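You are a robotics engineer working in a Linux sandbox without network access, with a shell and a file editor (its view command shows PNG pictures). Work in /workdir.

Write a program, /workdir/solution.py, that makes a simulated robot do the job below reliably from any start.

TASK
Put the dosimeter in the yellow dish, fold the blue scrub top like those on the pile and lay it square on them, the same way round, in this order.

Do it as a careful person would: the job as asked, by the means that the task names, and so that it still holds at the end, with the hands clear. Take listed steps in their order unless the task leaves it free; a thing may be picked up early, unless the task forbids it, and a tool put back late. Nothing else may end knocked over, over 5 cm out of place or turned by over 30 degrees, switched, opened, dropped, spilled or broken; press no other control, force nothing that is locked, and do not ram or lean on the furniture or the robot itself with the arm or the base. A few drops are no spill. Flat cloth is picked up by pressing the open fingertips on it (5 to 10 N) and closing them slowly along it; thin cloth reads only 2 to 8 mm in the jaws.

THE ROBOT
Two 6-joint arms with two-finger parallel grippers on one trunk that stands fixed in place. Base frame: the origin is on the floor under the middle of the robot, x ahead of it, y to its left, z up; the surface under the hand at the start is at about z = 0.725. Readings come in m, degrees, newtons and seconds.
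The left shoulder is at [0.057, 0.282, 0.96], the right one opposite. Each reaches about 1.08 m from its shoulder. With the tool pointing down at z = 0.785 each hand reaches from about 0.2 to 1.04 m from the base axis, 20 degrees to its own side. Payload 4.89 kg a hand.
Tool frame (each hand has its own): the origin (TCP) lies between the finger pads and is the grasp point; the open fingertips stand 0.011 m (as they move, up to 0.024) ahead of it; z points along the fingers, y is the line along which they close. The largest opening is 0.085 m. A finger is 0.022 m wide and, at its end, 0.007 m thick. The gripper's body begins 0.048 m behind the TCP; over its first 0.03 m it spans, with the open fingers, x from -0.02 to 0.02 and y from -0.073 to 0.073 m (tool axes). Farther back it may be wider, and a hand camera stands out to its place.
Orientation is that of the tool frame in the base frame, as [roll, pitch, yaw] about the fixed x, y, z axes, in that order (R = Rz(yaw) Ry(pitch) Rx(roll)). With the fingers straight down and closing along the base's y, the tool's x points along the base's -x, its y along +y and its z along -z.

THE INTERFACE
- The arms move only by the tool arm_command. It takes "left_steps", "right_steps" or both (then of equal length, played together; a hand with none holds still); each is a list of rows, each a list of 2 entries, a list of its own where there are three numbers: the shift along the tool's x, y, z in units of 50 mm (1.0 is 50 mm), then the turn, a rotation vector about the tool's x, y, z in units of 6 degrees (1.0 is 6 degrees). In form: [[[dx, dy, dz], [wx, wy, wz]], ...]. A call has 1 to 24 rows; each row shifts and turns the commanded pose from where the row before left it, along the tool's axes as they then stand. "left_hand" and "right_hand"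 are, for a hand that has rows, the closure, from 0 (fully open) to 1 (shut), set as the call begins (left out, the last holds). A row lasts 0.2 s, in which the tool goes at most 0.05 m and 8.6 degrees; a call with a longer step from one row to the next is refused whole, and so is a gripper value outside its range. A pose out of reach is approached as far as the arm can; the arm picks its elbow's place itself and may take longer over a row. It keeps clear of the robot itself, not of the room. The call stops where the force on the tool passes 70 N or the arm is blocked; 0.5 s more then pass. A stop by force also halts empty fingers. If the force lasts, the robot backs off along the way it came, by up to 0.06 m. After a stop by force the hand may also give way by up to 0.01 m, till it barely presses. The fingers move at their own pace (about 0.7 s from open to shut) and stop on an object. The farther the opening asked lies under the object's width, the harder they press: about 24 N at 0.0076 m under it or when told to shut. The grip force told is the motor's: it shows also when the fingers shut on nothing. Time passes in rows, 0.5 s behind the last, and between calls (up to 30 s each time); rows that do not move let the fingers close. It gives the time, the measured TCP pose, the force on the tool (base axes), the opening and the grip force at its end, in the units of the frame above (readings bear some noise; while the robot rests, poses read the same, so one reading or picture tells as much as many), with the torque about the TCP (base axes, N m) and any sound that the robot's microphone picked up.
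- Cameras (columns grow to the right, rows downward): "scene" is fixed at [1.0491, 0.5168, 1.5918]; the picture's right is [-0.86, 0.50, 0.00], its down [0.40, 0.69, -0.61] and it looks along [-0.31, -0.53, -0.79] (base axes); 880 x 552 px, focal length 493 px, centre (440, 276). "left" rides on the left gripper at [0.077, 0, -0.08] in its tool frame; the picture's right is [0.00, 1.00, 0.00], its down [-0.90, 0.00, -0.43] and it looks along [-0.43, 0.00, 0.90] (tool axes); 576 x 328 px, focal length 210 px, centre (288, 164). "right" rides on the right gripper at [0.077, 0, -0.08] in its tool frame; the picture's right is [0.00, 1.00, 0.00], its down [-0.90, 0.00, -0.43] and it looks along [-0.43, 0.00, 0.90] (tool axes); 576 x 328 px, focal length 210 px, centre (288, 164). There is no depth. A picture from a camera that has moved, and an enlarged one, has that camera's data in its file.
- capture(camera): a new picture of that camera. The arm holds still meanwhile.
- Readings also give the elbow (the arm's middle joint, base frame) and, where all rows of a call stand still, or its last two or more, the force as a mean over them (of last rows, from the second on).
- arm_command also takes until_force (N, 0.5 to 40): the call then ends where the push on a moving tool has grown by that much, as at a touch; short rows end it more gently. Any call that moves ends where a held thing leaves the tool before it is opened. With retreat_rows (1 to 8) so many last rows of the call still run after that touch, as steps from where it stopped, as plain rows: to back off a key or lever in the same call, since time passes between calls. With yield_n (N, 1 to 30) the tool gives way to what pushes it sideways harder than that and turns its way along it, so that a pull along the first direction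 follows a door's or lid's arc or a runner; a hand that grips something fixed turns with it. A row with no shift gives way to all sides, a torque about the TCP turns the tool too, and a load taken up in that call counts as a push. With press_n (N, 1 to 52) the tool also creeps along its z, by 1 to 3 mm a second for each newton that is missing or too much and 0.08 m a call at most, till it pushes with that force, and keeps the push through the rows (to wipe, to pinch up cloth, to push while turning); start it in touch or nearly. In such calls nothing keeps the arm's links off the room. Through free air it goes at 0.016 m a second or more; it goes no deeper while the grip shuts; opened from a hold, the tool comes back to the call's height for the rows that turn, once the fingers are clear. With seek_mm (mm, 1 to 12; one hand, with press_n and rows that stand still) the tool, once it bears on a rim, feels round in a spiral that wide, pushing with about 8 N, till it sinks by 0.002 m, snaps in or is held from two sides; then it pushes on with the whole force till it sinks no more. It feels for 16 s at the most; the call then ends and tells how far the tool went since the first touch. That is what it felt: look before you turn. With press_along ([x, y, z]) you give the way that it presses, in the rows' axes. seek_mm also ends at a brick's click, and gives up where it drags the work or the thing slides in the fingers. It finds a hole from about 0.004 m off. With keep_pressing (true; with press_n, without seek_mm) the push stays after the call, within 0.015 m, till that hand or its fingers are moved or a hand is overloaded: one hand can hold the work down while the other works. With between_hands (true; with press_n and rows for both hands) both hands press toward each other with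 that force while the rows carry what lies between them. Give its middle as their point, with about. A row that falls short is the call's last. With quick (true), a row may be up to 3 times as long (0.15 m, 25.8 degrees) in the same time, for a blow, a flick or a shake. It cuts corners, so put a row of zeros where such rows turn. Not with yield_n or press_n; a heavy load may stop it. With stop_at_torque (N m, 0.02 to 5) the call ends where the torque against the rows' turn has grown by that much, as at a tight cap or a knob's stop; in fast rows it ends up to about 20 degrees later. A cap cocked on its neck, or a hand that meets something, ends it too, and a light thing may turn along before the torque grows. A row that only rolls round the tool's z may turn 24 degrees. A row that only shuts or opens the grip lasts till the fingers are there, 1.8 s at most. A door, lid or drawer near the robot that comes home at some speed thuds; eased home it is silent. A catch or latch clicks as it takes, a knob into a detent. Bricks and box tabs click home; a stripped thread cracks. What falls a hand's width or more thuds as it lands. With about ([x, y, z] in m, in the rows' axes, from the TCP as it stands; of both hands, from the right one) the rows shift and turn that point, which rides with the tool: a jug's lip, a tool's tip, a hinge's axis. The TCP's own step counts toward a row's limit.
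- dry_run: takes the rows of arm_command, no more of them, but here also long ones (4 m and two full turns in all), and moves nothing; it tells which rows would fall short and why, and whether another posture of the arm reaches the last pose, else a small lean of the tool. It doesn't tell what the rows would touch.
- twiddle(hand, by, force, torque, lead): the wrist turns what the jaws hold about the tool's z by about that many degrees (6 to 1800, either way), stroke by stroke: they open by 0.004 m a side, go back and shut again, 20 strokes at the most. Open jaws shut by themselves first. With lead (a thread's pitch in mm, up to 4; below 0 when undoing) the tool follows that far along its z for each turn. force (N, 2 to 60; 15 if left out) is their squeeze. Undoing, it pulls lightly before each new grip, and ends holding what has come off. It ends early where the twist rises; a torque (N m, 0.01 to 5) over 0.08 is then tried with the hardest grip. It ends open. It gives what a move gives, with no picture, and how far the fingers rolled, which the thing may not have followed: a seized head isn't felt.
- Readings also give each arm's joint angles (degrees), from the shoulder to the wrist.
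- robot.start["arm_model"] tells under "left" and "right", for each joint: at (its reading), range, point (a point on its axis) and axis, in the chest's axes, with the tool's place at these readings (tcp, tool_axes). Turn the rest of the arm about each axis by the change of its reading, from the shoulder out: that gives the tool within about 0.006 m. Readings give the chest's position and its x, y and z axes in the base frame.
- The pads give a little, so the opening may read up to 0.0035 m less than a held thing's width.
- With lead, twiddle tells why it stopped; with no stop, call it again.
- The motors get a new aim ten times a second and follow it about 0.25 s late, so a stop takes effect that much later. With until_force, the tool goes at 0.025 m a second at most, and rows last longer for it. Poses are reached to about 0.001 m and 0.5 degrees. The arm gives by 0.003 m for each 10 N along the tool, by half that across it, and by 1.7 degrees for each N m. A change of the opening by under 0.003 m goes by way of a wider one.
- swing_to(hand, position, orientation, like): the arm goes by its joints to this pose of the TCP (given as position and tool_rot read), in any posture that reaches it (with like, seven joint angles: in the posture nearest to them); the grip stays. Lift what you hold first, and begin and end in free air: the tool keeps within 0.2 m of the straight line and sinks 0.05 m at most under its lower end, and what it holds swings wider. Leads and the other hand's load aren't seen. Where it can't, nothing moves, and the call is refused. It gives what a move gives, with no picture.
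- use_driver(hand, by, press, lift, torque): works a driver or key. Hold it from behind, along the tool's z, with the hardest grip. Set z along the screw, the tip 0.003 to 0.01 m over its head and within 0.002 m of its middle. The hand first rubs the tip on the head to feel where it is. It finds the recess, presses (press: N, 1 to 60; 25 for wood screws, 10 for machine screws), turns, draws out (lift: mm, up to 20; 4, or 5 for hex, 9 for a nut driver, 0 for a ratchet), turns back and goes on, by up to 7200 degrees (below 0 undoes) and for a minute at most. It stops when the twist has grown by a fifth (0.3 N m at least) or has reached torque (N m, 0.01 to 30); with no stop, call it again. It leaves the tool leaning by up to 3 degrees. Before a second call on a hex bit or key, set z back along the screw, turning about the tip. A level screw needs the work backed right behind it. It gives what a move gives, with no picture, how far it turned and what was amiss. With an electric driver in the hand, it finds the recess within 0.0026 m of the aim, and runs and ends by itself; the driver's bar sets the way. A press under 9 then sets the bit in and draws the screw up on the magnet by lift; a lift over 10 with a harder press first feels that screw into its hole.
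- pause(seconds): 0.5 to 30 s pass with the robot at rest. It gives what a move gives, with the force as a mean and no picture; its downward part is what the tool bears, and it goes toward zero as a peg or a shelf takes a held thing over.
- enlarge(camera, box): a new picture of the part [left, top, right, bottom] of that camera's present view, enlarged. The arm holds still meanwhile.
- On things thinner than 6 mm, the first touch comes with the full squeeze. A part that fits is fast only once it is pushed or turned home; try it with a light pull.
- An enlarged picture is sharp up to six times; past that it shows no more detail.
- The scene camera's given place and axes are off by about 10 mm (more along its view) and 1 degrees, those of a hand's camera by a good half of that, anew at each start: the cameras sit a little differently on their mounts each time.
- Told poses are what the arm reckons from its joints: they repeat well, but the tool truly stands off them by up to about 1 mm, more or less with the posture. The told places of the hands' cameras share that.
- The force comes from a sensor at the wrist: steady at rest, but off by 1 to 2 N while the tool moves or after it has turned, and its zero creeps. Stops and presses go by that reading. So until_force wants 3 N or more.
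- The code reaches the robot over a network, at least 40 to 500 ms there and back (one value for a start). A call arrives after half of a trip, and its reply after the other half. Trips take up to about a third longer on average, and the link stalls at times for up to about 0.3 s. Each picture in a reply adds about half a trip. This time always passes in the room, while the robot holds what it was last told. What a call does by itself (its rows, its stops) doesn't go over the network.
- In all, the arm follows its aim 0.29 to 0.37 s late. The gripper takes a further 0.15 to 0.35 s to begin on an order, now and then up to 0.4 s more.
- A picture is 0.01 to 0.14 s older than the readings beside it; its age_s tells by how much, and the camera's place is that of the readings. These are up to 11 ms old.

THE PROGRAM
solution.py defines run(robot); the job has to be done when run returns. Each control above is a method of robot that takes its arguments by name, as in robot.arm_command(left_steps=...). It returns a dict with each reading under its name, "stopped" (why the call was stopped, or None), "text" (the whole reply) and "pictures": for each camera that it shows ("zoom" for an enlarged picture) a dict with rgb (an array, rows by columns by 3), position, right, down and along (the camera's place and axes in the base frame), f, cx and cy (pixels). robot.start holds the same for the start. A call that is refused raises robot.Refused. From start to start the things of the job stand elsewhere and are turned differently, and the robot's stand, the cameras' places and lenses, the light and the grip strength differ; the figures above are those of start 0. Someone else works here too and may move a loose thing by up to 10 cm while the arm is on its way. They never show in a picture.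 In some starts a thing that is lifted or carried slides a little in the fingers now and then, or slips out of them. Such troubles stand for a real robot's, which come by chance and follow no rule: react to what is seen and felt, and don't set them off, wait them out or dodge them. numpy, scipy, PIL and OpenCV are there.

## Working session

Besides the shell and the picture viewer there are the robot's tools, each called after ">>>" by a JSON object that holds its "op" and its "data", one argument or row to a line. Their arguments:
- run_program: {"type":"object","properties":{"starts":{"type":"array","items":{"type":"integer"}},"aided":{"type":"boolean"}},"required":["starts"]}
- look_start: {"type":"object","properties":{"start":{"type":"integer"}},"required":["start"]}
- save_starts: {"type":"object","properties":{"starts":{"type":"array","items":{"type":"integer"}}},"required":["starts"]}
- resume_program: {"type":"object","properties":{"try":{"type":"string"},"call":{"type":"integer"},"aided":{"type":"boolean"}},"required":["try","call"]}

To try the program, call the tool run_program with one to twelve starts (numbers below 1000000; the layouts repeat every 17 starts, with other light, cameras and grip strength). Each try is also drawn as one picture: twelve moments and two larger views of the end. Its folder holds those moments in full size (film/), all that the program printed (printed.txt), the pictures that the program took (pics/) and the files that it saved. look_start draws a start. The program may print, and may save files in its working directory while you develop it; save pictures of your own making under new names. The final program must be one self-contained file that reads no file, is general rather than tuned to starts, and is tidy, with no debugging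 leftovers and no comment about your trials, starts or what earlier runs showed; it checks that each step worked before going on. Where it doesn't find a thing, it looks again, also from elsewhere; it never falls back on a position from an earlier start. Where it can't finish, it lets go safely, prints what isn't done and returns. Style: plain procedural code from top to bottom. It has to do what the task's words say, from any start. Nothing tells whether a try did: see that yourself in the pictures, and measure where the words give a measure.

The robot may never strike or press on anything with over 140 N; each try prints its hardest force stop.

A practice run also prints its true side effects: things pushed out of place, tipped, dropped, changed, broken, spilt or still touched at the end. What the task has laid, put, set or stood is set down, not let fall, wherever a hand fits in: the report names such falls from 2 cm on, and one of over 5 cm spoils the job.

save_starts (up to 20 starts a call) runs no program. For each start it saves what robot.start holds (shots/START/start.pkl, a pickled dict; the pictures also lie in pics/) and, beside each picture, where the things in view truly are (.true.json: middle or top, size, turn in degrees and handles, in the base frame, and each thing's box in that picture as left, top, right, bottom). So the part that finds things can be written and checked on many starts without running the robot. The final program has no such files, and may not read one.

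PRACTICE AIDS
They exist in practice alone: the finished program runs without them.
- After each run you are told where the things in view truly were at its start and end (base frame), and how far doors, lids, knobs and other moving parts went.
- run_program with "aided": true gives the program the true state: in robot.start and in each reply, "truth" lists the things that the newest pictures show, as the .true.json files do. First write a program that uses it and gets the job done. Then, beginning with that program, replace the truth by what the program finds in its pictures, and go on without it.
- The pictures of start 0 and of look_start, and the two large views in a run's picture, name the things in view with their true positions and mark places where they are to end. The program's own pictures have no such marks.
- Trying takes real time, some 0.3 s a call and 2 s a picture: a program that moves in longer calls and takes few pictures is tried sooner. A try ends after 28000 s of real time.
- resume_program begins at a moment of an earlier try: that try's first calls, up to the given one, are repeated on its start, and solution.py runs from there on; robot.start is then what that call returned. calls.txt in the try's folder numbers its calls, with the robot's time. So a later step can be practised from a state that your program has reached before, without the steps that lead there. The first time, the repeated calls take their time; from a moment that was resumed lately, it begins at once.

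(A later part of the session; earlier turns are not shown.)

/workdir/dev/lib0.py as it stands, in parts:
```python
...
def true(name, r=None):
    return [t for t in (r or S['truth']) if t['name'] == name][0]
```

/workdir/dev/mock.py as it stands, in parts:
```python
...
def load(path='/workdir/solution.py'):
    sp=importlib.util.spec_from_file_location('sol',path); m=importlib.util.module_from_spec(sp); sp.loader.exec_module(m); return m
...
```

```bash
cd /workdir; cat dev/b_see.py dev/e8.py dev/dbg.py
```

```text
# ---------------------------------------------------------------- the bench and the cloth in pictures

PILE_HEIGHT = 0.039
CELL = 0.002
GRID = np.stack(np.meshgrid(np.arange(0.4, 1.3, CELL), np.arange(-0.9, 1.1, CELL), indexing="ij"), -1)

# Half of the top's edge, from the back of the neck round to the hem: (across, down from the neck points).
HALF_TOP = np.array([(0, 0.016), (0.04, 0.012), (0.074, 0), (0.086, 0.015), (0.14, 0.039), (0.2, 0.068),
                     (0.36, 0.186), (0.255, 0.297), (0.22, 0.272), (0.225, 0.665), (0, 0.665)])
FRONT_NECKLINE = np.array([(0, 0.112), (0.025, 0.107), (0.05, 0.088), (0.07, 0.058)])
TOP_LENGTH, HALF_BODY, HALF_SPAN = HALF_TOP[-1, 1], HALF_TOP[-2, 0], HALF_TOP[6, 0]


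def blueness(rgb):
    red, _, blue = cv2.GaussianBlur(rgb.astype(np.float32), (0, 0), 0.6).transpose(2, 0, 1)
    return (blue - red) / (blue + red + 12)


def sample(view, image, points, z):
    """The image's values where these points of the level plane at height z show in the view."""
    points = np.concatenate([points, np.full_like(points[..., :1], z)], -1)
    pixels = to_pixels(view, points).astype(np.float32)
    return cv2.remap(image.astype(np.float32), pixels, None, cv2.INTER_LINEAR)


def in_picture(view, points, z):
    pixels = to_pixels(view, np.concatenate([points, np.full_like(points[..., :1], z)], -1))
    return np.all((pixels > 3) & (pixels < np.array(view["rgb"].shape[1::-1]) - 4), -1)


def cloth_map(view, z):
    blue = blueness(view["rgb"])
    return sample(view, blue - np.percentile(blue, 35), GRID, z) > 0.13


def to_cells(points):
    return np.round((np.asarray(points) - GRID[0, 0])[..., ::-1] / CELL).astype(np.int32)


def resampled(line, step):
    along = np.append(0, np.cumsum(np.linalg.norm(np.diff(line, axis=0), axis=1)))
    return np.stack([np.interp(np.arange(0, along[-1], step), along, column) for column in line.T], -1)


def outlines(mask):
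    """The anticlockwise outlines of a map's large patches, the largest first."""
    mask = cv2.morphologyEx(mask.astype(np.uint8), cv2.MORPH_CLOSE, np.ones((3, 3)))
    found = []
    for contour in sorted(cv2.findContours(mask, cv2.RETR_EXTERNAL, cv2.CHAIN_APPROX_NONE)[0],
                          key=cv2.contourArea, reverse=True):
        if cv2.contourArea(contour) * CELL ** 2 > 0.02:
            line = ndimage.gaussian_filter1d(GRID[contour[:, 0, 1], contour[:, 0, 0]], 1.0, axis=0, mode="wrap")
            found.append(resampled(np.vstack([line, line[:1]]), CELL))
    return found


def frame(degrees):
    """Rows: the way across a garment (to the left when its collar is ahead) and the way down it."""
    return np.array([unit(degrees + 90), -unit(degrees)])


def place(garment, points):
    return garment["origin"] + np.asarray(points) @ frame(garment["heading"])


def local(garment, points):
    return (np.asarray(points) - garment["origin"]) @ frame(garment["heading"]).T


def find_bench_edge(view):
    """The bench's near edge as x = a y + b: the farthest long, sharp, straight step in brightness."""
    grey = np.log(cv2.GaussianBlur(view["rgb"].mean(2), (0, 0), 0.8) + 8)
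    ys = view["position"][1] + np.linspace(-0.3, 0.3, 61)
    xs = np.arange(0.49, 0.68, 0.002)
    best = (0.0, None)
    for slope in np.linspace(-0.09, 0.09, 19):
        lines = np.stack(np.broadcast_arrays(xs[:, None] + slope * (ys - ys.mean()), ys), -1)
        shades = sample(view, grey, lines, TABLE)
        steps = np.abs(np.median((shades[4:] - shades[:-4]) * in_picture(view, lines[:-4], TABLE), axis=1))
        peaks = np.flatnonzero((steps > 0.04) & (steps == ndimage.maximum_filter1d(steps, 15)))
        if len(peaks) and steps[peaks[-1]] > best[0]:
            best = (steps[peaks[-1]], np.array([slope, xs[peaks[-1] + 2] - slope * ys.mean()]))
    return best[1]


def fit_rectangle(outline, degrees):
    """The rectangle, headed about this way, that the middle parts of the outline's four sides follow."""
    box = {"origin": (outline.min(0) + outline.max(0)) / 2, "heading": degrees}
    for _ in range(3):
        points = local(box, outline)
        low, high = points.min(0), points.max(0)
        share = (points - low) / (high - low)
        sides = [points[(np.abs(share[:, 1] - 0.55) < 0.33) & (np.abs(share[:, 0] - k) < 0.5)] for k in (0, 1)]
        ends = [points[(np.abs(share[:, 0] - 0.5) < 0.2) & (np.abs(share[:, 1] - k) < 0.5)] for k in (0, 1)]
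        (right, left), (top, bottom) = [np.median(s[:, 0]) for s in sides], [np.median(e[:, 1]) for e in ends]
        top -= HALF_TOP[1, 1]
        slope = np.mean([np.polyfit(side[:, 1], side[:, 0], 1)[0] for side in sides])
        box = {"origin": place(box, [(left + right) / 2, top]), "heading": box["heading"] - np.degrees(slope),
               "width": left - right, "length": bottom - top}
    return box


def find_pile(view):
    """The blue patch that is a rectangle of a folded garment's size, or None."""
    z = TABLE + 0.5 * PILE_HEIGHT
    for outline in outlines(cloth_map(view, z)):
        _, size, angle = cv2.minAreaRect(outline.astype(np.float32))
        if (0.24 < min(size) < 0.35 and 0.33 < max(size) < 0.45 and in_picture(view, outline, z).all()
                and cv2.contourArea(outline.astype(np.float32)) > 0.86 * size[0] * size[1]):
            return fit_rectangle(outline, wrap(angle if size[0] > size[1] else angle + 90, 180))
    return None


def corners(box, margin=0.0):
    half, bottom = box["width"] / 2 + margin, box["length"] + margin
    return place(box, [(half, -margin), (half, bottom), (-half, bottom), (-half, -margin)])


def find_loose_cloth(view):
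    """The outline of the cloth beside the pile, or None."""
    mask = cloth_map(view, TABLE + 0.004).astype(np.uint8)
    foot = corners(state["pile"], 0.012)
    top = to_level(view, to_pixels(view, np.column_stack([foot, [TABLE + PILE_HEIGHT] * 4])), TABLE)
    cv2.fillConvexPoly(mask, cv2.convexHull(to_cells(np.vstack([foot, top]))), 0)
    return next(iter(outlines(mask)), None)


def directions(line, reach, mode="wrap"):
    index = np.arange(len(line))
    way = np.take(line, index + reach, 0, mode=mode) - np.take(line, index - reach, 0, mode=mode)
    return way / np.maximum(np.linalg.norm(way, axis=1, keepdims=True), 1e-9)


PATTERN = resampled(np.vstack([HALF_TOP, HALF_TOP[-2::-1] * [-1, 1]]), 0.004)
PATTERN_WAYS = directions(PATTERN, 1)
OUT, DOWN = np.abs(PATTERN[:, 0]), PATTERN[:, 1]
PARTS = {"collar": (OUT < 0.1) & (DOWN < 0.1), "shoulder": (OUT >= 0.1) & (OUT < 0.21) & (DOWN < 0.1),
         "sleeve": (OUT >= 0.21) & (DOWN < 0.3), "flank": (OUT > 0.2) & (DOWN > 0.3) & (DOWN < 0.5),
         "corner": np.hypot(OUT - HALF_BODY, DOWN - TOP_LENGTH) < 0.1}


def on_bench(outline):
    """The part of an outline that is not hanging over the bench's edge, and its directions."""
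    kept = outline[:, 0] > state["edge"][0] * outline[:, 1] + state["edge"][1]
    return outline[kept], directions(outline, 2)[kept]


def snap(top, outline, weight, slack):
    """The top's place moved till its weighted edge follows the outline, with how well each bit of the edge does."""
    points, ways = on_bench(outline)
    tree, top = cKDTree(points), dict(top)
    for widen in (2.5, 2.0, 1.5, 1.2, 1.0, 1.0, 1.0):
        edge = place(top, PATTERN)
        distance, nearest = tree.query(edge)
        alike = np.sum(PATTERN_WAYS @ frame(top["heading"]) * ways[nearest], 1)
        fit = np.exp(-(distance / slack / widen) ** 2 - 10 * (1 - alike) / widen)
        normal = ways[nearest] @ [[0, 1], [-1, 0]]
        rows = np.column_stack([normal, np.sum((edge - top["origin"]) * ways[nearest], 1)])
        gaps = np.sum((points[nearest] - edge) * normal, 1)
        trusted = rows.T * fit * weight
        step = np.linalg.solve(trusted @ rows + np.diag([0.3, 0.3, 0.02]), trusted @ gaps)
        top.update(origin=top["origin"] + step[:2], heading=wrap(top["heading"] + np.degrees(step[2])))
    return dict(top, fit=fit, score=float(fit @ weight) * 0.004)


def fit_top(outline):
    """The place of a flat top whose edge the most of this outline follows."""
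    points, ways = (each[::3] for each in on_bench(outline))
    weight = np.select([PARTS["collar"], DOWN < 0.5], [2.0, 1.0], 0.3)
    guesses = []
    for degrees in range(-180, 180, 4):
        seen, own = np.nonzero(ways @ (PATTERN_WAYS @ frame(degrees)).T > 0.96)
        origins = points[seen] - PATTERN[own] @ frame(degrees)
        votes, xs, ys = np.histogram2d(*origins.T, [np.arange(0.4, 1.3, 0.008), np.arange(-0.6, 1.1, 0.008)],
                                       weights=weight[own])
        votes = ndimage.gaussian_filter(votes, 1.0)
        row, column = np.unravel_index(votes.argmax(), votes.shape)
        guesses.append((votes.max(), {"origin": np.array([xs[row], ys[column]]) + 0.004, "heading": degrees}))
    guesses = sorted(guesses, key=lambda guess: -guess[0])[:20]
    return max((snap(top, outline, weight, 0.014) for _, top in guesses), key=lambda top: top["score"])


def shows(top, part, side=0):
    """The share of this part of the top's edge, on one side or both, that lies where it does on a flat top."""
    return top["fit"][PARTS[part] & (PATTERN[:, 0] * side >= 0)].mean()


def neckline_contrast(view, top, z):
    """How much darker than the cloth round it the seam of a front neckline shows under this collar."""
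    seam = resampled(np.vstack([FRONT_NECKLINE[:0:-1] * [-1, 1], FRONT_NECKLINE]), 0.003)
    outward = directions(seam, 3, "clip") @ [[0, 1], [-1, 0]]
    contrasts = []
    for aside in np.linspace(-0.012, 0.012, 7):
        arcs = seam + [aside, 0] + np.arange(-0.016, 0.018, 0.001)[:, None, None] * outward
        shades = np.log(sample(view, view["rgb"][..., 1:].mean(2), place(top, arcs), z) + 1)
        shades = ndimage.gaussian_filter(shades, (1.5, 2))
        contrasts.append(np.percentile(shades[14:] - shades[7:-7], 30, axis=1).max())
    return max(contrasts)

def look_at_pile():
    middle = np.append(place(state['pile'], (0, 0.18)), TABLE + PILE_HEIGHT)
    return view_from('right', viewing_pose('right', middle, 0.5, 0, (-8, 0), (0, -0.12)))
def side_views():
    middle = np.append(place(state['pile'], (0, 0.18)), TABLE + PILE_HEIGHT)
    look_closer('right', look_at_pile(), middle, 0.25); look_closer('scene', look('scene'), middle, 0.25)
def truth_says(top):
    t = state['truth'].get('blue scrub top')
    if not t: return None
    c = local(top, np.array(t['own_corners'])[:, :2]); n = local(top, t['neck'][:2])
    log('truth local', c.tolist() and np.round(c, 3).tolist(), n)
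    return length(n - [0, 0.016]) < 0.07, c[2, 0] < c[3, 0]
def flat_side(top):
    ok = top['score'] > 0.55 and -175 < top['heading'] < -95 and shows(top, 'shoulder', -1) > 0.4
    log('flat_side', ok, {p: round(shows(top, p, -1), 2) for p in PARTS})
    t = truth_says(top)
    return ok and (t is None or t[0])
def face(top):
    f = faces_up(top); t = truth_says(top)
    return f if t is None else t[1]
def spread_out(tip):
    for attempt in range(2):
        pinch({'left': tip}, ONE_LAYER)
        tail = draw_out(tip[1])
        spread_by_ends(tail)
        top = look_at_cloth()
        if flat_side(top):
            return top, attempt
        tip = inside_tip(top['outline'], np.argmin(top['outline'][:, 0]))
    raise Trouble('not spread')
def drag_test(hand, side, by):
    pile = state['pile']
    p = place(pile, (side * 0.1 + state.get('off', 0), 0.19))
    pinch({hand: (p, pile['heading'] + 90)}, 0.06, level=TABLE + PILE_HEIGHT + 0.003)
    q = p + by * unit(pile['heading'] + 90); state['off'] = state.get('off', 0) + by
    carry([{hand: (*p, PILE_HEIGHT + 0.02)}, {hand: (*q, PILE_HEIGHT + 0.02)}], 0.1)
    let_go(hand)
    side_views()
def job(robot):
    global ONE_LAYER
    f = robot.start['pictures']['scene']['f']
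    first, fold, across, back, rehang = VAR.get(f, VAR[0])
    log('variant', f, VAR.get(f))
    state['pile'] = search(find_pile, 'pile')
    dosimeter = calibrate('right', calibrate('left', None))
    put_dosimeter_in_dish(dosimeter)
    state['pile'] = find_pile(look_at_pile())
    state['edge'] = np.array([0, 0.6])
    state['cloth'] = True
    state['edge'] = find_bench_edge(view_from('left', make_pose([0.58, pile_side() + 0.42], TABLE + 0.5, 0, (3, 0))))
    outline = look_at_cloth()['outline']
    tip = narrowest_tip(outline)
    t = state['truth'].get('blue scrub top')
    if t:
        c = np.array(t['own_corners'][0][:2]); g = {'origin': c, 'heading': heading(np.array(t['neck'][:2]) - c)}
        p = local(g, outline)
        near = np.linalg.norm(p - [(0, 0), (-0.1, -0.02)][first], axis=1) < 0.035
        tip = inside_tip(outline, np.argmax(np.where(near, p @ [(0, 1), (-1, 1)][first], -9)), [0.014, 0.02][first])
    top, late = spread_out(tip)
    top = fold_hem_under(top, face(top), fold, across, back)
    seen = look_at_cloth(); top = dict(seen, **top); truth_says(top)
    if late: return
    folded = folded_length(top, (-0.14, 0.14))
    if rehang:
        top = hang_from_fold(top, min(FOLDED, folded - 0.02))
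        top = refit(top, 1.0 * (OUT < 0.2) * (DOWN < 0.1)); truth_says(top)
        folded = folded_length(top, (-0.14, 0.14))
    lay_on_pile(top, float(np.clip(folded, 0.33, 0.42)))
    side_views()
    if not rehang:
        drag_test('right', -1, -0.05)
def run(robot):
    begin(robot)
    try:
        job(robot)
    except Exception:
        log(traceback.format_exc())
        print(traceback.format_exc()[-100:])
VAR = {0: (1, 0.41, 0.15, 0, True), 532.3: (1, 0.41, 0.19, 0, True), 588.0: (1, 0.365, 0.17, 0.04, False), 754.1: (0, 0.41, 0.19, 0, True), 510.0: (0, 0.365, 0.12, 0, False), 579.6: (1, 0.365, 0.12, 0, False)}


# ---- DEBUG
import time, pickle, json, traceback
T0 = time.time()
np.set_printoptions(precision=3, suppress=True, linewidth=200, legacy='1.25')
def log(*a):
    with open('log.txt', 'a') as f:
        print('[%6.1f %5.0f]' % (state['reply']['t'], time.time() - T0), *a, file=f)
def bump():
    state['calls'] = state.get('calls', 0) + 1
    return state['calls']
_command, _raw_close_up, _corrected = command, raw_close_up, corrected
def command(rows, opening=None, **options):
    t0 = time.time(); s0 = state['reply']['t']
    st = _command(rows, opening, **options)
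    r = state['reply']
    log('call%d %dr %.1fs' % (bump(), len(next(iter(rows.values()))), r['t'] - s0),
        ' '.join('%s %s F%s g%.4f' % (h[0], np.round(pose_of(h), 3).tolist()[:3] + np.round(pose_of(h)[3:]).astype(int).tolist(), r[h + '_force'], r[h + '_finger_gap']) for h in rows), options or '', 'STOP ' + st if st else '')
    if st: log('   TEXT', r['text'][:400].replace('\n', ' | '))
    return st
def keep(picture, camera, r):
    n = bump()
    for t in r.get('truth') or []:
        state.setdefault('truth', {})[t['name']] = t
    top = [t for t in r.get('truth') or [] if t['name'] == 'blue scrub top' and state.get('cloth')]
    log('pic%d' % n, camera, *[(t['own_corners'], t['neck'], t['lies_open'], t['top_z']) for t in top])
    small = dict(picture, rgb=cv2.imencode('.png', picture['rgb'])[1])
    pickle.dump({'picture': small, 'camera': camera, 'state': {k: v for k, v in state.items() if k not in ('robot', 'reply')}}, open('v%03d_%s.pkl' % (n, camera), 'wb'))
    return picture
def raw_picture(camera):
    r = state["robot"].capture(camera=camera)
    return keep(r["pictures"][camera], camera, r)
def raw_close_up(camera, *a):
    return keep(_raw_close_up(camera, *a), camera + 'Z', {})
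def peek(why):
    log('peek', why); raw_picture('scene')
def traced(name):
    f = globals()[name]
    def g(*a, **k):
        short = lambda x: {k: short(v) for k, v in x.items() if k not in ('rgb', 'axes', 'view')} if isinstance(x, dict) else '..' if isinstance(x, np.ndarray) and x.size > 12 else round(x, 3) if isinstance(x, float) else [short(v) for v in x] if isinstance(x, (tuple, list)) else x
        log('>>', name, *short(a))
        r = f(*a, **k)
        log('<<', name, short(r))
        return r
    globals()[name] = g
for _n in TRACE if 'TRACE' in globals() else 'locate calibrate holds_dosimeter carry_dosimeter lower_until_touch look_at_cloth draw_out spread_by_ends spread_by_side faces_up neckline_contrast take_hem_corner fold_up_hem folded_length turn_over lay_on_pile pinch tauten find_pile find_bench_edge'.split():
    if _n in globals(): traced(_n)
def begin(robot):
    state.update(holding=set(), robot=robot, reply=robot.start, mount={c: np.zeros(6) for c in ('left', 'right', 'scene')})
    state['truth'] = {}
    for t in reversed(robot.start.get('truth') or []):
        state['truth'][t['name']] = t
```

```bash
cd /workdir; cat dev/c_dosimeter.py; cat dev/lib.py dev/tops.py dev/pk.py dev/sheet.py dev/mock3.py dev/mock.py
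```

```text
# ---------------------------------------------------------------- looking round, and the dosimeter

LABEL_Z = TABLE + DOSIMETER_HEIGHT
SEARCH_SPOTS = (("right", (0.82, -0.3), 0), ("left", (0.8, 0.15), 0), ("right", (0.8, -0.1), 70),
                ("left", (0.8, -0.1), -70), ("right", (0.85, -0.6), -40), ("left", (0.85, 0.5), 40))
MOUNT_VIEWS = ((0, 0.45, (0, -0.1)), (80, 0.4, (-0.7, -0.2)), (80, 0.24, (0, -0.3)),
               (0, 0.24, (0, -0.1)), (-80, 0.24, (0, -0.3)), (-80, 0.4, (0.7, -0.2)))


def view_from(hand, pose):
    """Take this hand to the pose and the other one, if it is free, out of the way, and look."""
    ways = {hand: pose} if state["holding"] else {OTHER[hand]: rest_pose(OTHER[hand]), hand: pose}
    if move(ways, BRISK, {each: FULL_OPENING for each in ways}):
        for each in ways:
            move({each: ways[each]})
    return look(hand)


def search(finder, name):
    """Look over the bench from one place after another until the finder finds its thing."""
    for hand, spot, yaw in SEARCH_SPOTS:
        view = view_from(hand, viewing_pose(hand, np.append(spot, TABLE), 0.58, yaw, spot=(0, -0.14)))
        found = finder(view)
        if found is None:
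            found = finder(look_closer(hand, view, np.append(spot, TABLE), 0.2))
        if found is not None:
            return found
    raise Trouble(f"the {name} is nowhere to be seen")


def locate(hand, finder, name, last_seen, distance):
    """Find a thing from right above, beginning where it was last seen."""
    for yaw in (0, 50, -50, 0):
        target = np.append((last_seen or search(finder, name))["centre"], LABEL_Z)
        view = view_from(hand, viewing_pose(hand, target, distance, bearing(hand, target) + yaw, spot=(0, -0.25)))
        last_seen = finder(view)
        if last_seen and length(last_seen["centre"] - target[:2]) < 0.05:
            return last_seen
    raise Trouble(f"the {name} cannot be made out")


def calibrate(hand, dosimeter):
    """Learn how the hand's camera sits on its mount from how the dosimeter shows from several sides."""
    for turn in (0, 20, -20):
        dosimeter = locate(hand, find_dosimeter, "dosimeter", dosimeter, 0.28)
        target = np.append(dosimeter["centre"], LABEL_Z)
        sightings = []
        for yaw, distance, spot in MOUNT_VIEWS:
            view = view_from(hand, viewing_pose(hand, target, distance, bearing(hand, target) + yaw + turn, spot=spot))
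            picture = raw_close_up(hand, view, target, 0.09)
            view = corrected(picture, state["mount"][hand])
            found = find_dosimeter(view)
            if found:
                sightings.append((picture, to_pixels(view, np.append(found["centre"], LABEL_Z))))

        def misses(guess):
            angles = [(to_pixels(corrected(picture, guess[:6]), np.append(guess[6:], LABEL_Z)) - pixel) / picture["f"]
                      for picture, pixel in sightings]
            return np.concatenate([np.ravel(angles) / 0.002, guess[:3] / 0.006, guess[3:6] / 0.01])

        if len(sightings) >= 5:
            fit = least_squares(misses, np.append(np.zeros(6), target[:2]))
            if np.abs(fit.fun[:-6]).max() < 3:
                state["mount"][hand] = fit.x[:6]
                break
    return dosimeter


def lower_until_touch(hand, pose):
    """Come down on the pose and a little beyond it; gives how far over it the touch came."""
    move({hand: shifted(pose, dz=-0.004)}, 0.04, until_force=4)
    return pose_of(hand)[2] - pose[2]


def carry_dosimeter(hand, grip, across, target, floor):
    """Take the dosimeter at this grip, carry it just clear of the pile and set it down at the target."""
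    clear = PILE_HEIGHT + 0.009
    move({hand: [above(hand, grip, 0.1), shifted(grip, dz=0.035)]}, opening={hand: across + 0.026})
    if move({hand: grip}, 0.05, until_force=6):
        move({hand: above(hand, grip, 0.1)})
        return
    set_fingers({hand: 0.0})
    if abs(reading(hand, "finger_gap") - across) < 0.008:
        turn = bearing(hand, target) - bearing(hand, grip)
        end = tip_pose(np.append(target, 0), grip[5] + turn, length(grip[3:5]) * unit(heading(grip[3:5]) + turn))
        end[2] = grip[2]
        if not move({hand: [shifted(grip, dz=clear)] * 3 + [shifted(end, dz=clear)] * 2}, 0.18):
            if lower_until_touch(hand, shifted(end, dz=floor)) > 0.013:
                move({hand: [shifted(end, dz=clear)] * 3 + [shifted(grip, dz=clear)] * 2}, 0.18)
                lower_until_touch(hand, grip)
    set_fingers({hand: across + 0.012})
    move({hand: [above(hand, pose_of(hand), height) for height in (0.03, 0.1)]})


def grip_on_dosimeter(hand, dosimeter):
    """The pose to take the dosimeter in, and its width between the fingers."""
    choices = grip_choices(hand, dosimeter["centre"], TABLE + 0.003, dosimeter["along"] + 90, (0, 90))
    grip = best_poses({hand: choices})[hand]
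    return grip, DOSIMETER_SIZE[int(abs(wrap(grip[5] - dosimeter["along"], 180)) > 45)]


def put_dosimeter_in_dish(dosimeter):
    dish = None
    for _ in range(8):
        dish = locate("right", find_dish, "dish", dish, 0.3)
        if holds_dosimeter(look("right"), dish):
            return
        dosimeter = locate("right", find_dosimeter, "dosimeter", dosimeter, 0.25)
        try:
            carry_dosimeter("right", *grip_on_dosimeter("right", dosimeter), dish["centre"], DISH_FLOOR)
        except OutOfReach:
            move({"right": rest_pose("right")}, BRISK)
            x, y = dosimeter["centre"]
            nearer = np.array([max(x - 0.15, bench_edge(y) + 0.06), y])
            carry_dosimeter("left", *grip_on_dosimeter("left", dosimeter), nearer, 0.0)
    raise Trouble("the dosimeter does not get into the dish")
import sys,glob,os; sys.path.insert(0,'/workdir/dev')
from vis import *
for _f in sorted(glob.glob('/workdir/dev/[a-d]_*.py')): exec(compile(open(_f).read(),_f,'exec'))
def V(path,mount=np.zeros(6)): return corrected(load(path),mount)
def top_image(v,z=TABLE,gain=1.4):
    im=np.clip(sample(v,v['rgb'],GRID,z)*gain,0,255).astype('u1'); return im
def draw(im,pts,col,closed=False): cv2.polylines(im,[to_cells(pts)],closed,col,1)
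def draw_top(im,top,col=(255,0,0)):
    draw(im,place(top,np.vstack([HALF_TOP,HALF_TOP[::-1]*[-1,1]])),col)
def crop(im,y,half=0.55,text=''):
    c=int((y-GRID[0,0,1])/CELL); n=int(half/CELL); im=np.pad(im,((0,0),(n,n),(0,0)))[:400,c:c+2*n][::-1,::-1].copy()
    for i,t in enumerate(text.split('\n')): cv2.putText(im,t,(3,12+13*i),0,.42,(255,0,0),1)
    return im
def tile(ims,cols,out='/workdir/pics/s.png'):
    ims=list(ims)
    while len(ims)%cols: ims.append(ims[0]*0)
    save(out,np.vstack([np.hstack(ims[i:i+cols]) for i in range(0,len(ims),cols)]))
def PV(path):
    d=pickle.load(open(path,'rb')); p=d['picture']; p['rgb']=cv2.imdecode(p['rgb'],1); state.update(d['state'])
    return corrected(p,state['mount'][d['camera'].rstrip('Z')])
"""tops.py cols[,skip] rundir...: all views from above with fits"""
exec(open('/workdir/dev/lib.py').read())
import re,time
ims=[]; cols,skip=(list(map(int,sys.argv[1].split(',')))+[0])[:2]
for d in sys.argv[2:]:
    txt=open(d+'/log.txt').read()
    for m in list(re.finditer(r'>> look_at_cloth.*?pic(\d+) (left|right)',txt,re.S))[skip:]:
        v=PV(d+'/v%03d_%s.pkl'%(int(m[1]),m[2])); im=top_image(v); o=find_loose_cloth(v); t=d.split('/')[-1]+' '+m[1]
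        g=cv2.GaussianBlur(im.astype('f4'),(0,0),1.0); im=np.clip(g+1.5*(g-cv2.GaussianBlur(g,(0,0),4)),0,255).astype('u1')
        r=re.search(r"<< look_at_cloth \{'origin': array\(\[ *([-\d.]+) *, *([-\d.]+) *\]\), 'heading': ([-\d.]+).*?'score': ([-\d.]+)",txt[m.end():])
        if r:
            top={'origin':np.array([float(r[1]),float(r[2])]),'heading':float(r[3])}; t+=' %s h%.0f'%(r[4],top['heading'])
            if float(r[4])>.5: draw_top(im,top)
        draw(im,corners(state['pile']),(0,255,0),True)
        tr=state['truth'].get('blue scrub top')
        if tr:
            for i,c in enumerate(tr['own_corners']+[tr['neck']]): cv2.circle(im,tuple(to_cells(c[:2])),3,[(255,0,0),(255,140,0),(255,255,0),(255,255,255),(255,0,255)][i],-1)
        g=re.search(r'call\d+ [^\n]*press_n|>> look_at_cloth',txt[m.end():])
        if g:
            for q in re.findall(r' [lr] \[([-\d.]+), ([-\d.]+).*? g([-\d.]+)',g[0]):
                c=tuple(to_cells(np.array(q[:2],float))); cv2.drawMarker(im,c,(0,0,0),0,9); t+=' g%.1f'%(1000*float(q[2]))
        ims.append(crop(im,pile_side()+.36,.48)[30:360].copy())
        for i,l in enumerate(t.split('\n')): cv2.putText(ims[-1],l,(3,12+13*i),0,.45,(200,0,0),1)
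tile(ims,cols)
"""pk.py cols,w,h pkl...: contact sheet of saved views"""
import sys,pickle,cv2,numpy as np
cols,w,h=map(int,sys.argv[1].split(',')); ims=[]
for p in sys.argv[2:]:
    d=pickle.load(open(p,'rb')); im=cv2.imdecode(d['picture']['rgb'],1)[...,::-1]
    if 'scene' not in d['camera']: im=im[::-1,::-1]
    im=np.clip((im/255.)**.85*1.35*255,0,255).astype('u1')
    s=min(w/im.shape[1],h/im.shape[0]); im=cv2.resize(im,None,fx=s,fy=s,interpolation=cv2.INTER_AREA)
    o=np.zeros((h,w,3),'u1'); o[:im.shape[0],:im.shape[1]]=im[:h,:w]
    cv2.putText(o,p.split('runs/')[-1][:-4],(4,14),0,.45,(0,0,255),1); ims.append(o)
while len(ims)%cols: ims.append(ims[0]*0)
cv2.imwrite('/workdir/pics/s.png',np.vstack([np.hstack(ims[i:i+cols]) for i in range(0,len(ims),cols)]))
import sys,glob,cv2,numpy as np,os
def sheet(paths,out,cols=3,w=576,h=340,flip=True):
    ims=[]
    for p in paths:
        im=cv2.imread(p)
        if flip and ('_left' in p or '_right' in p) : im=im[::-1,::-1]
        s=min(w/im.shape[1],h/im.shape[0]); im=cv2.resize(im,None,fx=s,fy=s,interpolation=cv2.INTER_AREA)
        o=np.zeros((h,w,3),'u1'); o[:im.shape[0],:im.shape[1]]=im[:h,:w]
        cv2.putText(o,p.split('runs/')[-1].replace('pics/','')[:-4],(4,14),0,.45,(0,0,255),1); ims.append(o)
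    while len(ims)%cols: ims.append(ims[0]*0)
    cv2.imwrite(out,np.vstack([np.hstack(ims[i:i+cols]) for i in range(0,len(ims),cols)]))
if __name__=='__main__':
    cols,w,h=map(int,sys.argv[1].split(','))
    sheet(sys.argv[2:],'/workdir/pics/s.png',cols,w,h)
"""reach test of the cloth actions over the layouts"""
import sys; args=sys.argv[1:]; sys.argv=sys.argv[:1]
exec(open('/workdir/dev/mock2.py').read())
import traceback,warnings; warnings.simplefilter('ignore')
for st in args or range(17):
    l=LAY[str(st)]; l.setdefault('dos',[0.7,l['c'][1]+.25]); l.setdefault('dish',[0.7,l['c'][1]-.25]); l.setdefault('top',[0.85,l['c'][1]+.58])
    m=load(); rb=M2(m,int(st)); m.begin(rb); rb.dos=np.array([5,5.])
    S=m.state; S['edge']=np.array([0,l['xe']]); S['pile']={'origin':np.array(l['c'])+0.18*m.unit(l['yaw']),'heading':l['yaw'],'width':.28,'length':.36}
    ps=m.pile_side(); xe=l['xe']; print('== layout',st,'xe',xe,'ps %.2f'%ps)
    def T(name,f,hold=None):
        try: return f()
        except Exception as e:
            tb=sys.exc_info()[2]
            while tb.tb_next: tb=tb.tb_next
            print({h:w[0][1] for h,w in tb.tb_frame.f_locals.get('within',{}).items() if w})
            print('  FAIL',name,repr(e) if isinstance(e,m.Trouble) else traceback.format_exc(), [x.lineno for x in traceback.extract_tb(sys.exc_info()[2])][2:4]); S['holding']=set(hold or [])
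    T('pinch',lambda:m.pinch({'left':(np.array([xe+.3,ps+.72]),90)},.03),['left'])
    T('ends',lambda:m.spread_by_ends((np.array([xe+.11,ps+.08]),-110)),[])
    def home(): m.move({'left':m.make_pose([xe,ps+.42],1.265),'right':m.rest_pose('right')},.4)
    for up in (True,False):
        home()
        D={'heading':-127.,'origin':np.array([xe+.12,ps+.16])}; D['outline']=m.place(D,m.PATTERN)
        top=T('hem%d'%up,lambda:m.fold_hem_under(D,up,.41))
        if not top: continue
        home(); top['outline']=m.place(top,m.PATTERN)
        top=T('hang%d'%up,lambda:m.hang_from_fold(top,.365)) or top
        home()
        T('lay%d'%up,lambda:m.lay_on_pile(top,.365))
    T('views',m.side_views)
    T('drag',lambda:m.drag_test('right',-1,-.05))
    print('  t',rb.r['t'])
"""Kinematic stand-in for the robot: checks rows and reach, returns the start pictures."""
import sys, pickle, json, numpy as np, importlib.util
from scipy.spatial.transform import Rotation
def load(path='/workdir/solution.py'):
    sp=importlib.util.spec_from_file_location('sol',path); m=importlib.util.module_from_spec(sp); sp.loader.exec_module(m); return m
class Refused(Exception): pass
class Mock:
    Refused=Refused
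    def __init__(s,m,start):
        s.m=m; s.start=pickle.load(open(f'/workdir/shots/{start}/start.pkl','rb'))
        s.start['truth']=sum([json.load(open(f'/workdir/shots/{start}/pics/000_{c}.true.json'))['things'] for c in ('scene','left','right')],[])
        s.r=dict(s.start); s.n=0
    def arm_command(s,**k):
        r=dict(s.r); m=s.m; s.n+=1; lens=set()
        for h in ('left','right'):
            rows=k.get(h+'_steps')
            if not rows:
                assert h+'_hand' not in k; continue
            lens.add(len(rows)); assert len(rows)<=24
            p=np.array(r[h+'_position']); R=Rotation.from_euler('xyz',r[h+'_tool_rot'],degrees=True); bad=None
            for i,(d,w) in enumerate(rows):
                q=3 if k.get('quick') else 1
                assert np.linalg.norm(d)<=1.0*q and np.linalg.norm(w)*6<=8.6*q,(d,w)
                p=p+R.apply(np.array(d)*.05); R=R*Rotation.from_rotvec(np.array(w)*6,degrees=True)
                r[h+'_position']=p.tolist(); r[h+'_tool_rot']=R.as_euler('xyz',degrees=True).tolist()
                old=m.state['reply']; m.state['reply']=r; P=m.pose_of(h); m.state['reply']=old
                po=m.arm_posture(h,P); j=list(r[h+'_joint angles']); j[-1]=po['roll']; j[0]=po['roll']-m.SIDE[h]*P[5]; r[h+'_joint angles']=j
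                if not m.reachable(h,P,0.002): bad=(i,P.round(2).tolist(),{a:np.round(b,3).tolist() for a,b in po.items()})
            if bad: print('  UNREACH',s.n,h,bad)
            if h+'_hand' in k: r[h+'_finger_gap']=max(0.004,0.085*(1-k[h+'_hand']))
        assert len(lens)==1
        r['t']+=0.2*lens.pop()+1.0; r['stopped']=None; s.r=r; return r
    def capture(s,camera): return dict(s.r)
    def pause(s,seconds): s.r=dict(s.r,t=s.r['t']+seconds); return s.r
if __name__=='__main__':
    import warnings; warnings.simplefilter('ignore')
    for st in sys.argv[1:]:
        m=load(); rb=Mock(m,int(st)); print('start',st); m.run(rb); print(' t',rb.r['t'])
```

View /workdir/start0/pics/000_scene.png

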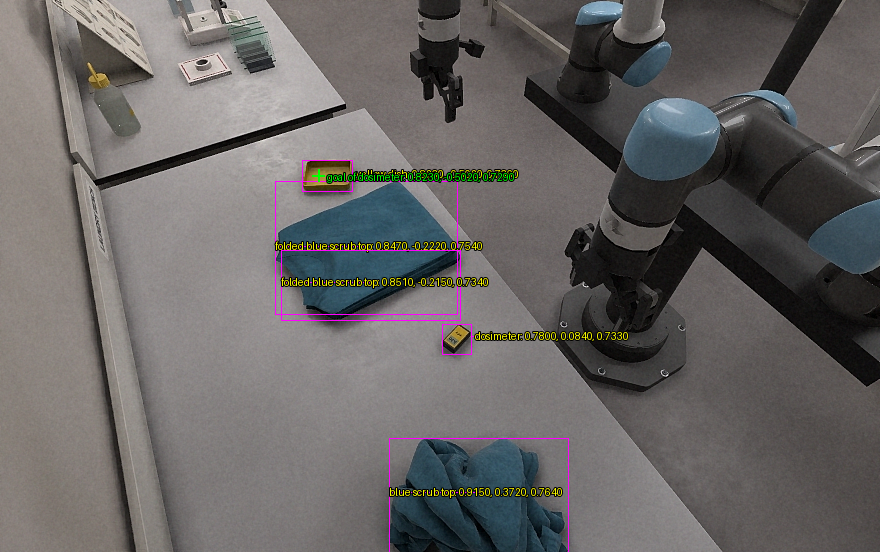

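```bash
cd /workdir; ls runs; python3 dev/tops.py 4,2 runs/011_*; python3 -c "
import json
for t in json.load(open('shots/0/pics/000_scene.true.json'))['things']: print(t)"
```

```text
002_start4
003_start0
003_start1
003_start11
003_start12
003_start13
003_start14
003_start16
003_start2
003_start3
003_start5
003_start7
003_start9
004_start0
004_start1
004_start12
004_start13
004_start3
004_start4
005_start0
005_start1
005_start12
005_start3
005_start5
005_start8
006_start5
007_start5
008_start5
009_start5
010_start0
010_start1
010_start12
010_start3
010_start5
010_start8
011_start1
011_start12
011_start18
011_start3
011_start5
011_start8
{'name': 'dosimeter', 'centre': [0.78, 0.084, 0.733], 'size': [0.032, 0.056, 0.017], 'yaw': -70.0, 'tilt': 0, 'foot_top_z': [0.725, 0.742], 'box': [442, 324, 471, 354]}
{'name': 'dosimeter dish', 'top': [0.823, -0.502, 0.729], 'size': [0.094, 0.114], 'yaw': -117.0}
{'name': 'blue scrub top', 'centre': [0.915, 0.372, 0.764], 'corners': [[0.939, 0.247, 0.771], [1.057, 0.346, 0.728], [0.839, 0.517, 0.738], [0.775, 0.348, 0.73]], 'top_z': 0.837, 'own_corners': [[0.805, 0.446, 0.727], [0.875, 0.402, 0.727], [0.886, 0.309, 0.726], [0.868, 0.509, 0.726]], 'lies_open': 0.14, 'neck': [1.03, 0.333, 0.727], 'box': [389, 438, 568, 552]}
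{'name': 'folded blue scrub top', 'centre': [0.847, -0.222, 0.754], 'size': [0.286, 0.372, 0.02], 'yaw': -86.0, 'tilt': 0, 'foot_top_z': [0.745, 0.764], 'box': [275, 181, 457, 314]}
{'name': 'folded blue scrub top', 'centre': [0.851, -0.215, 0.734], 'size': [0.286, 0.372, 0.02], 'yaw': -88.0, 'tilt': 0, 'foot_top_z': [0.721, 0.747], 'box': [281, 250, 460, 320]}
{'name': 'yellow dish', 'centre': [0.823, -0.502, 0.736], 'size': [0.1, 0.12, 0.022], 'yaw': -117.0, 'tilt': 0, 'foot_top_z': [0.725, 0.747], 'box': [302, 160, 352, 191]}
```

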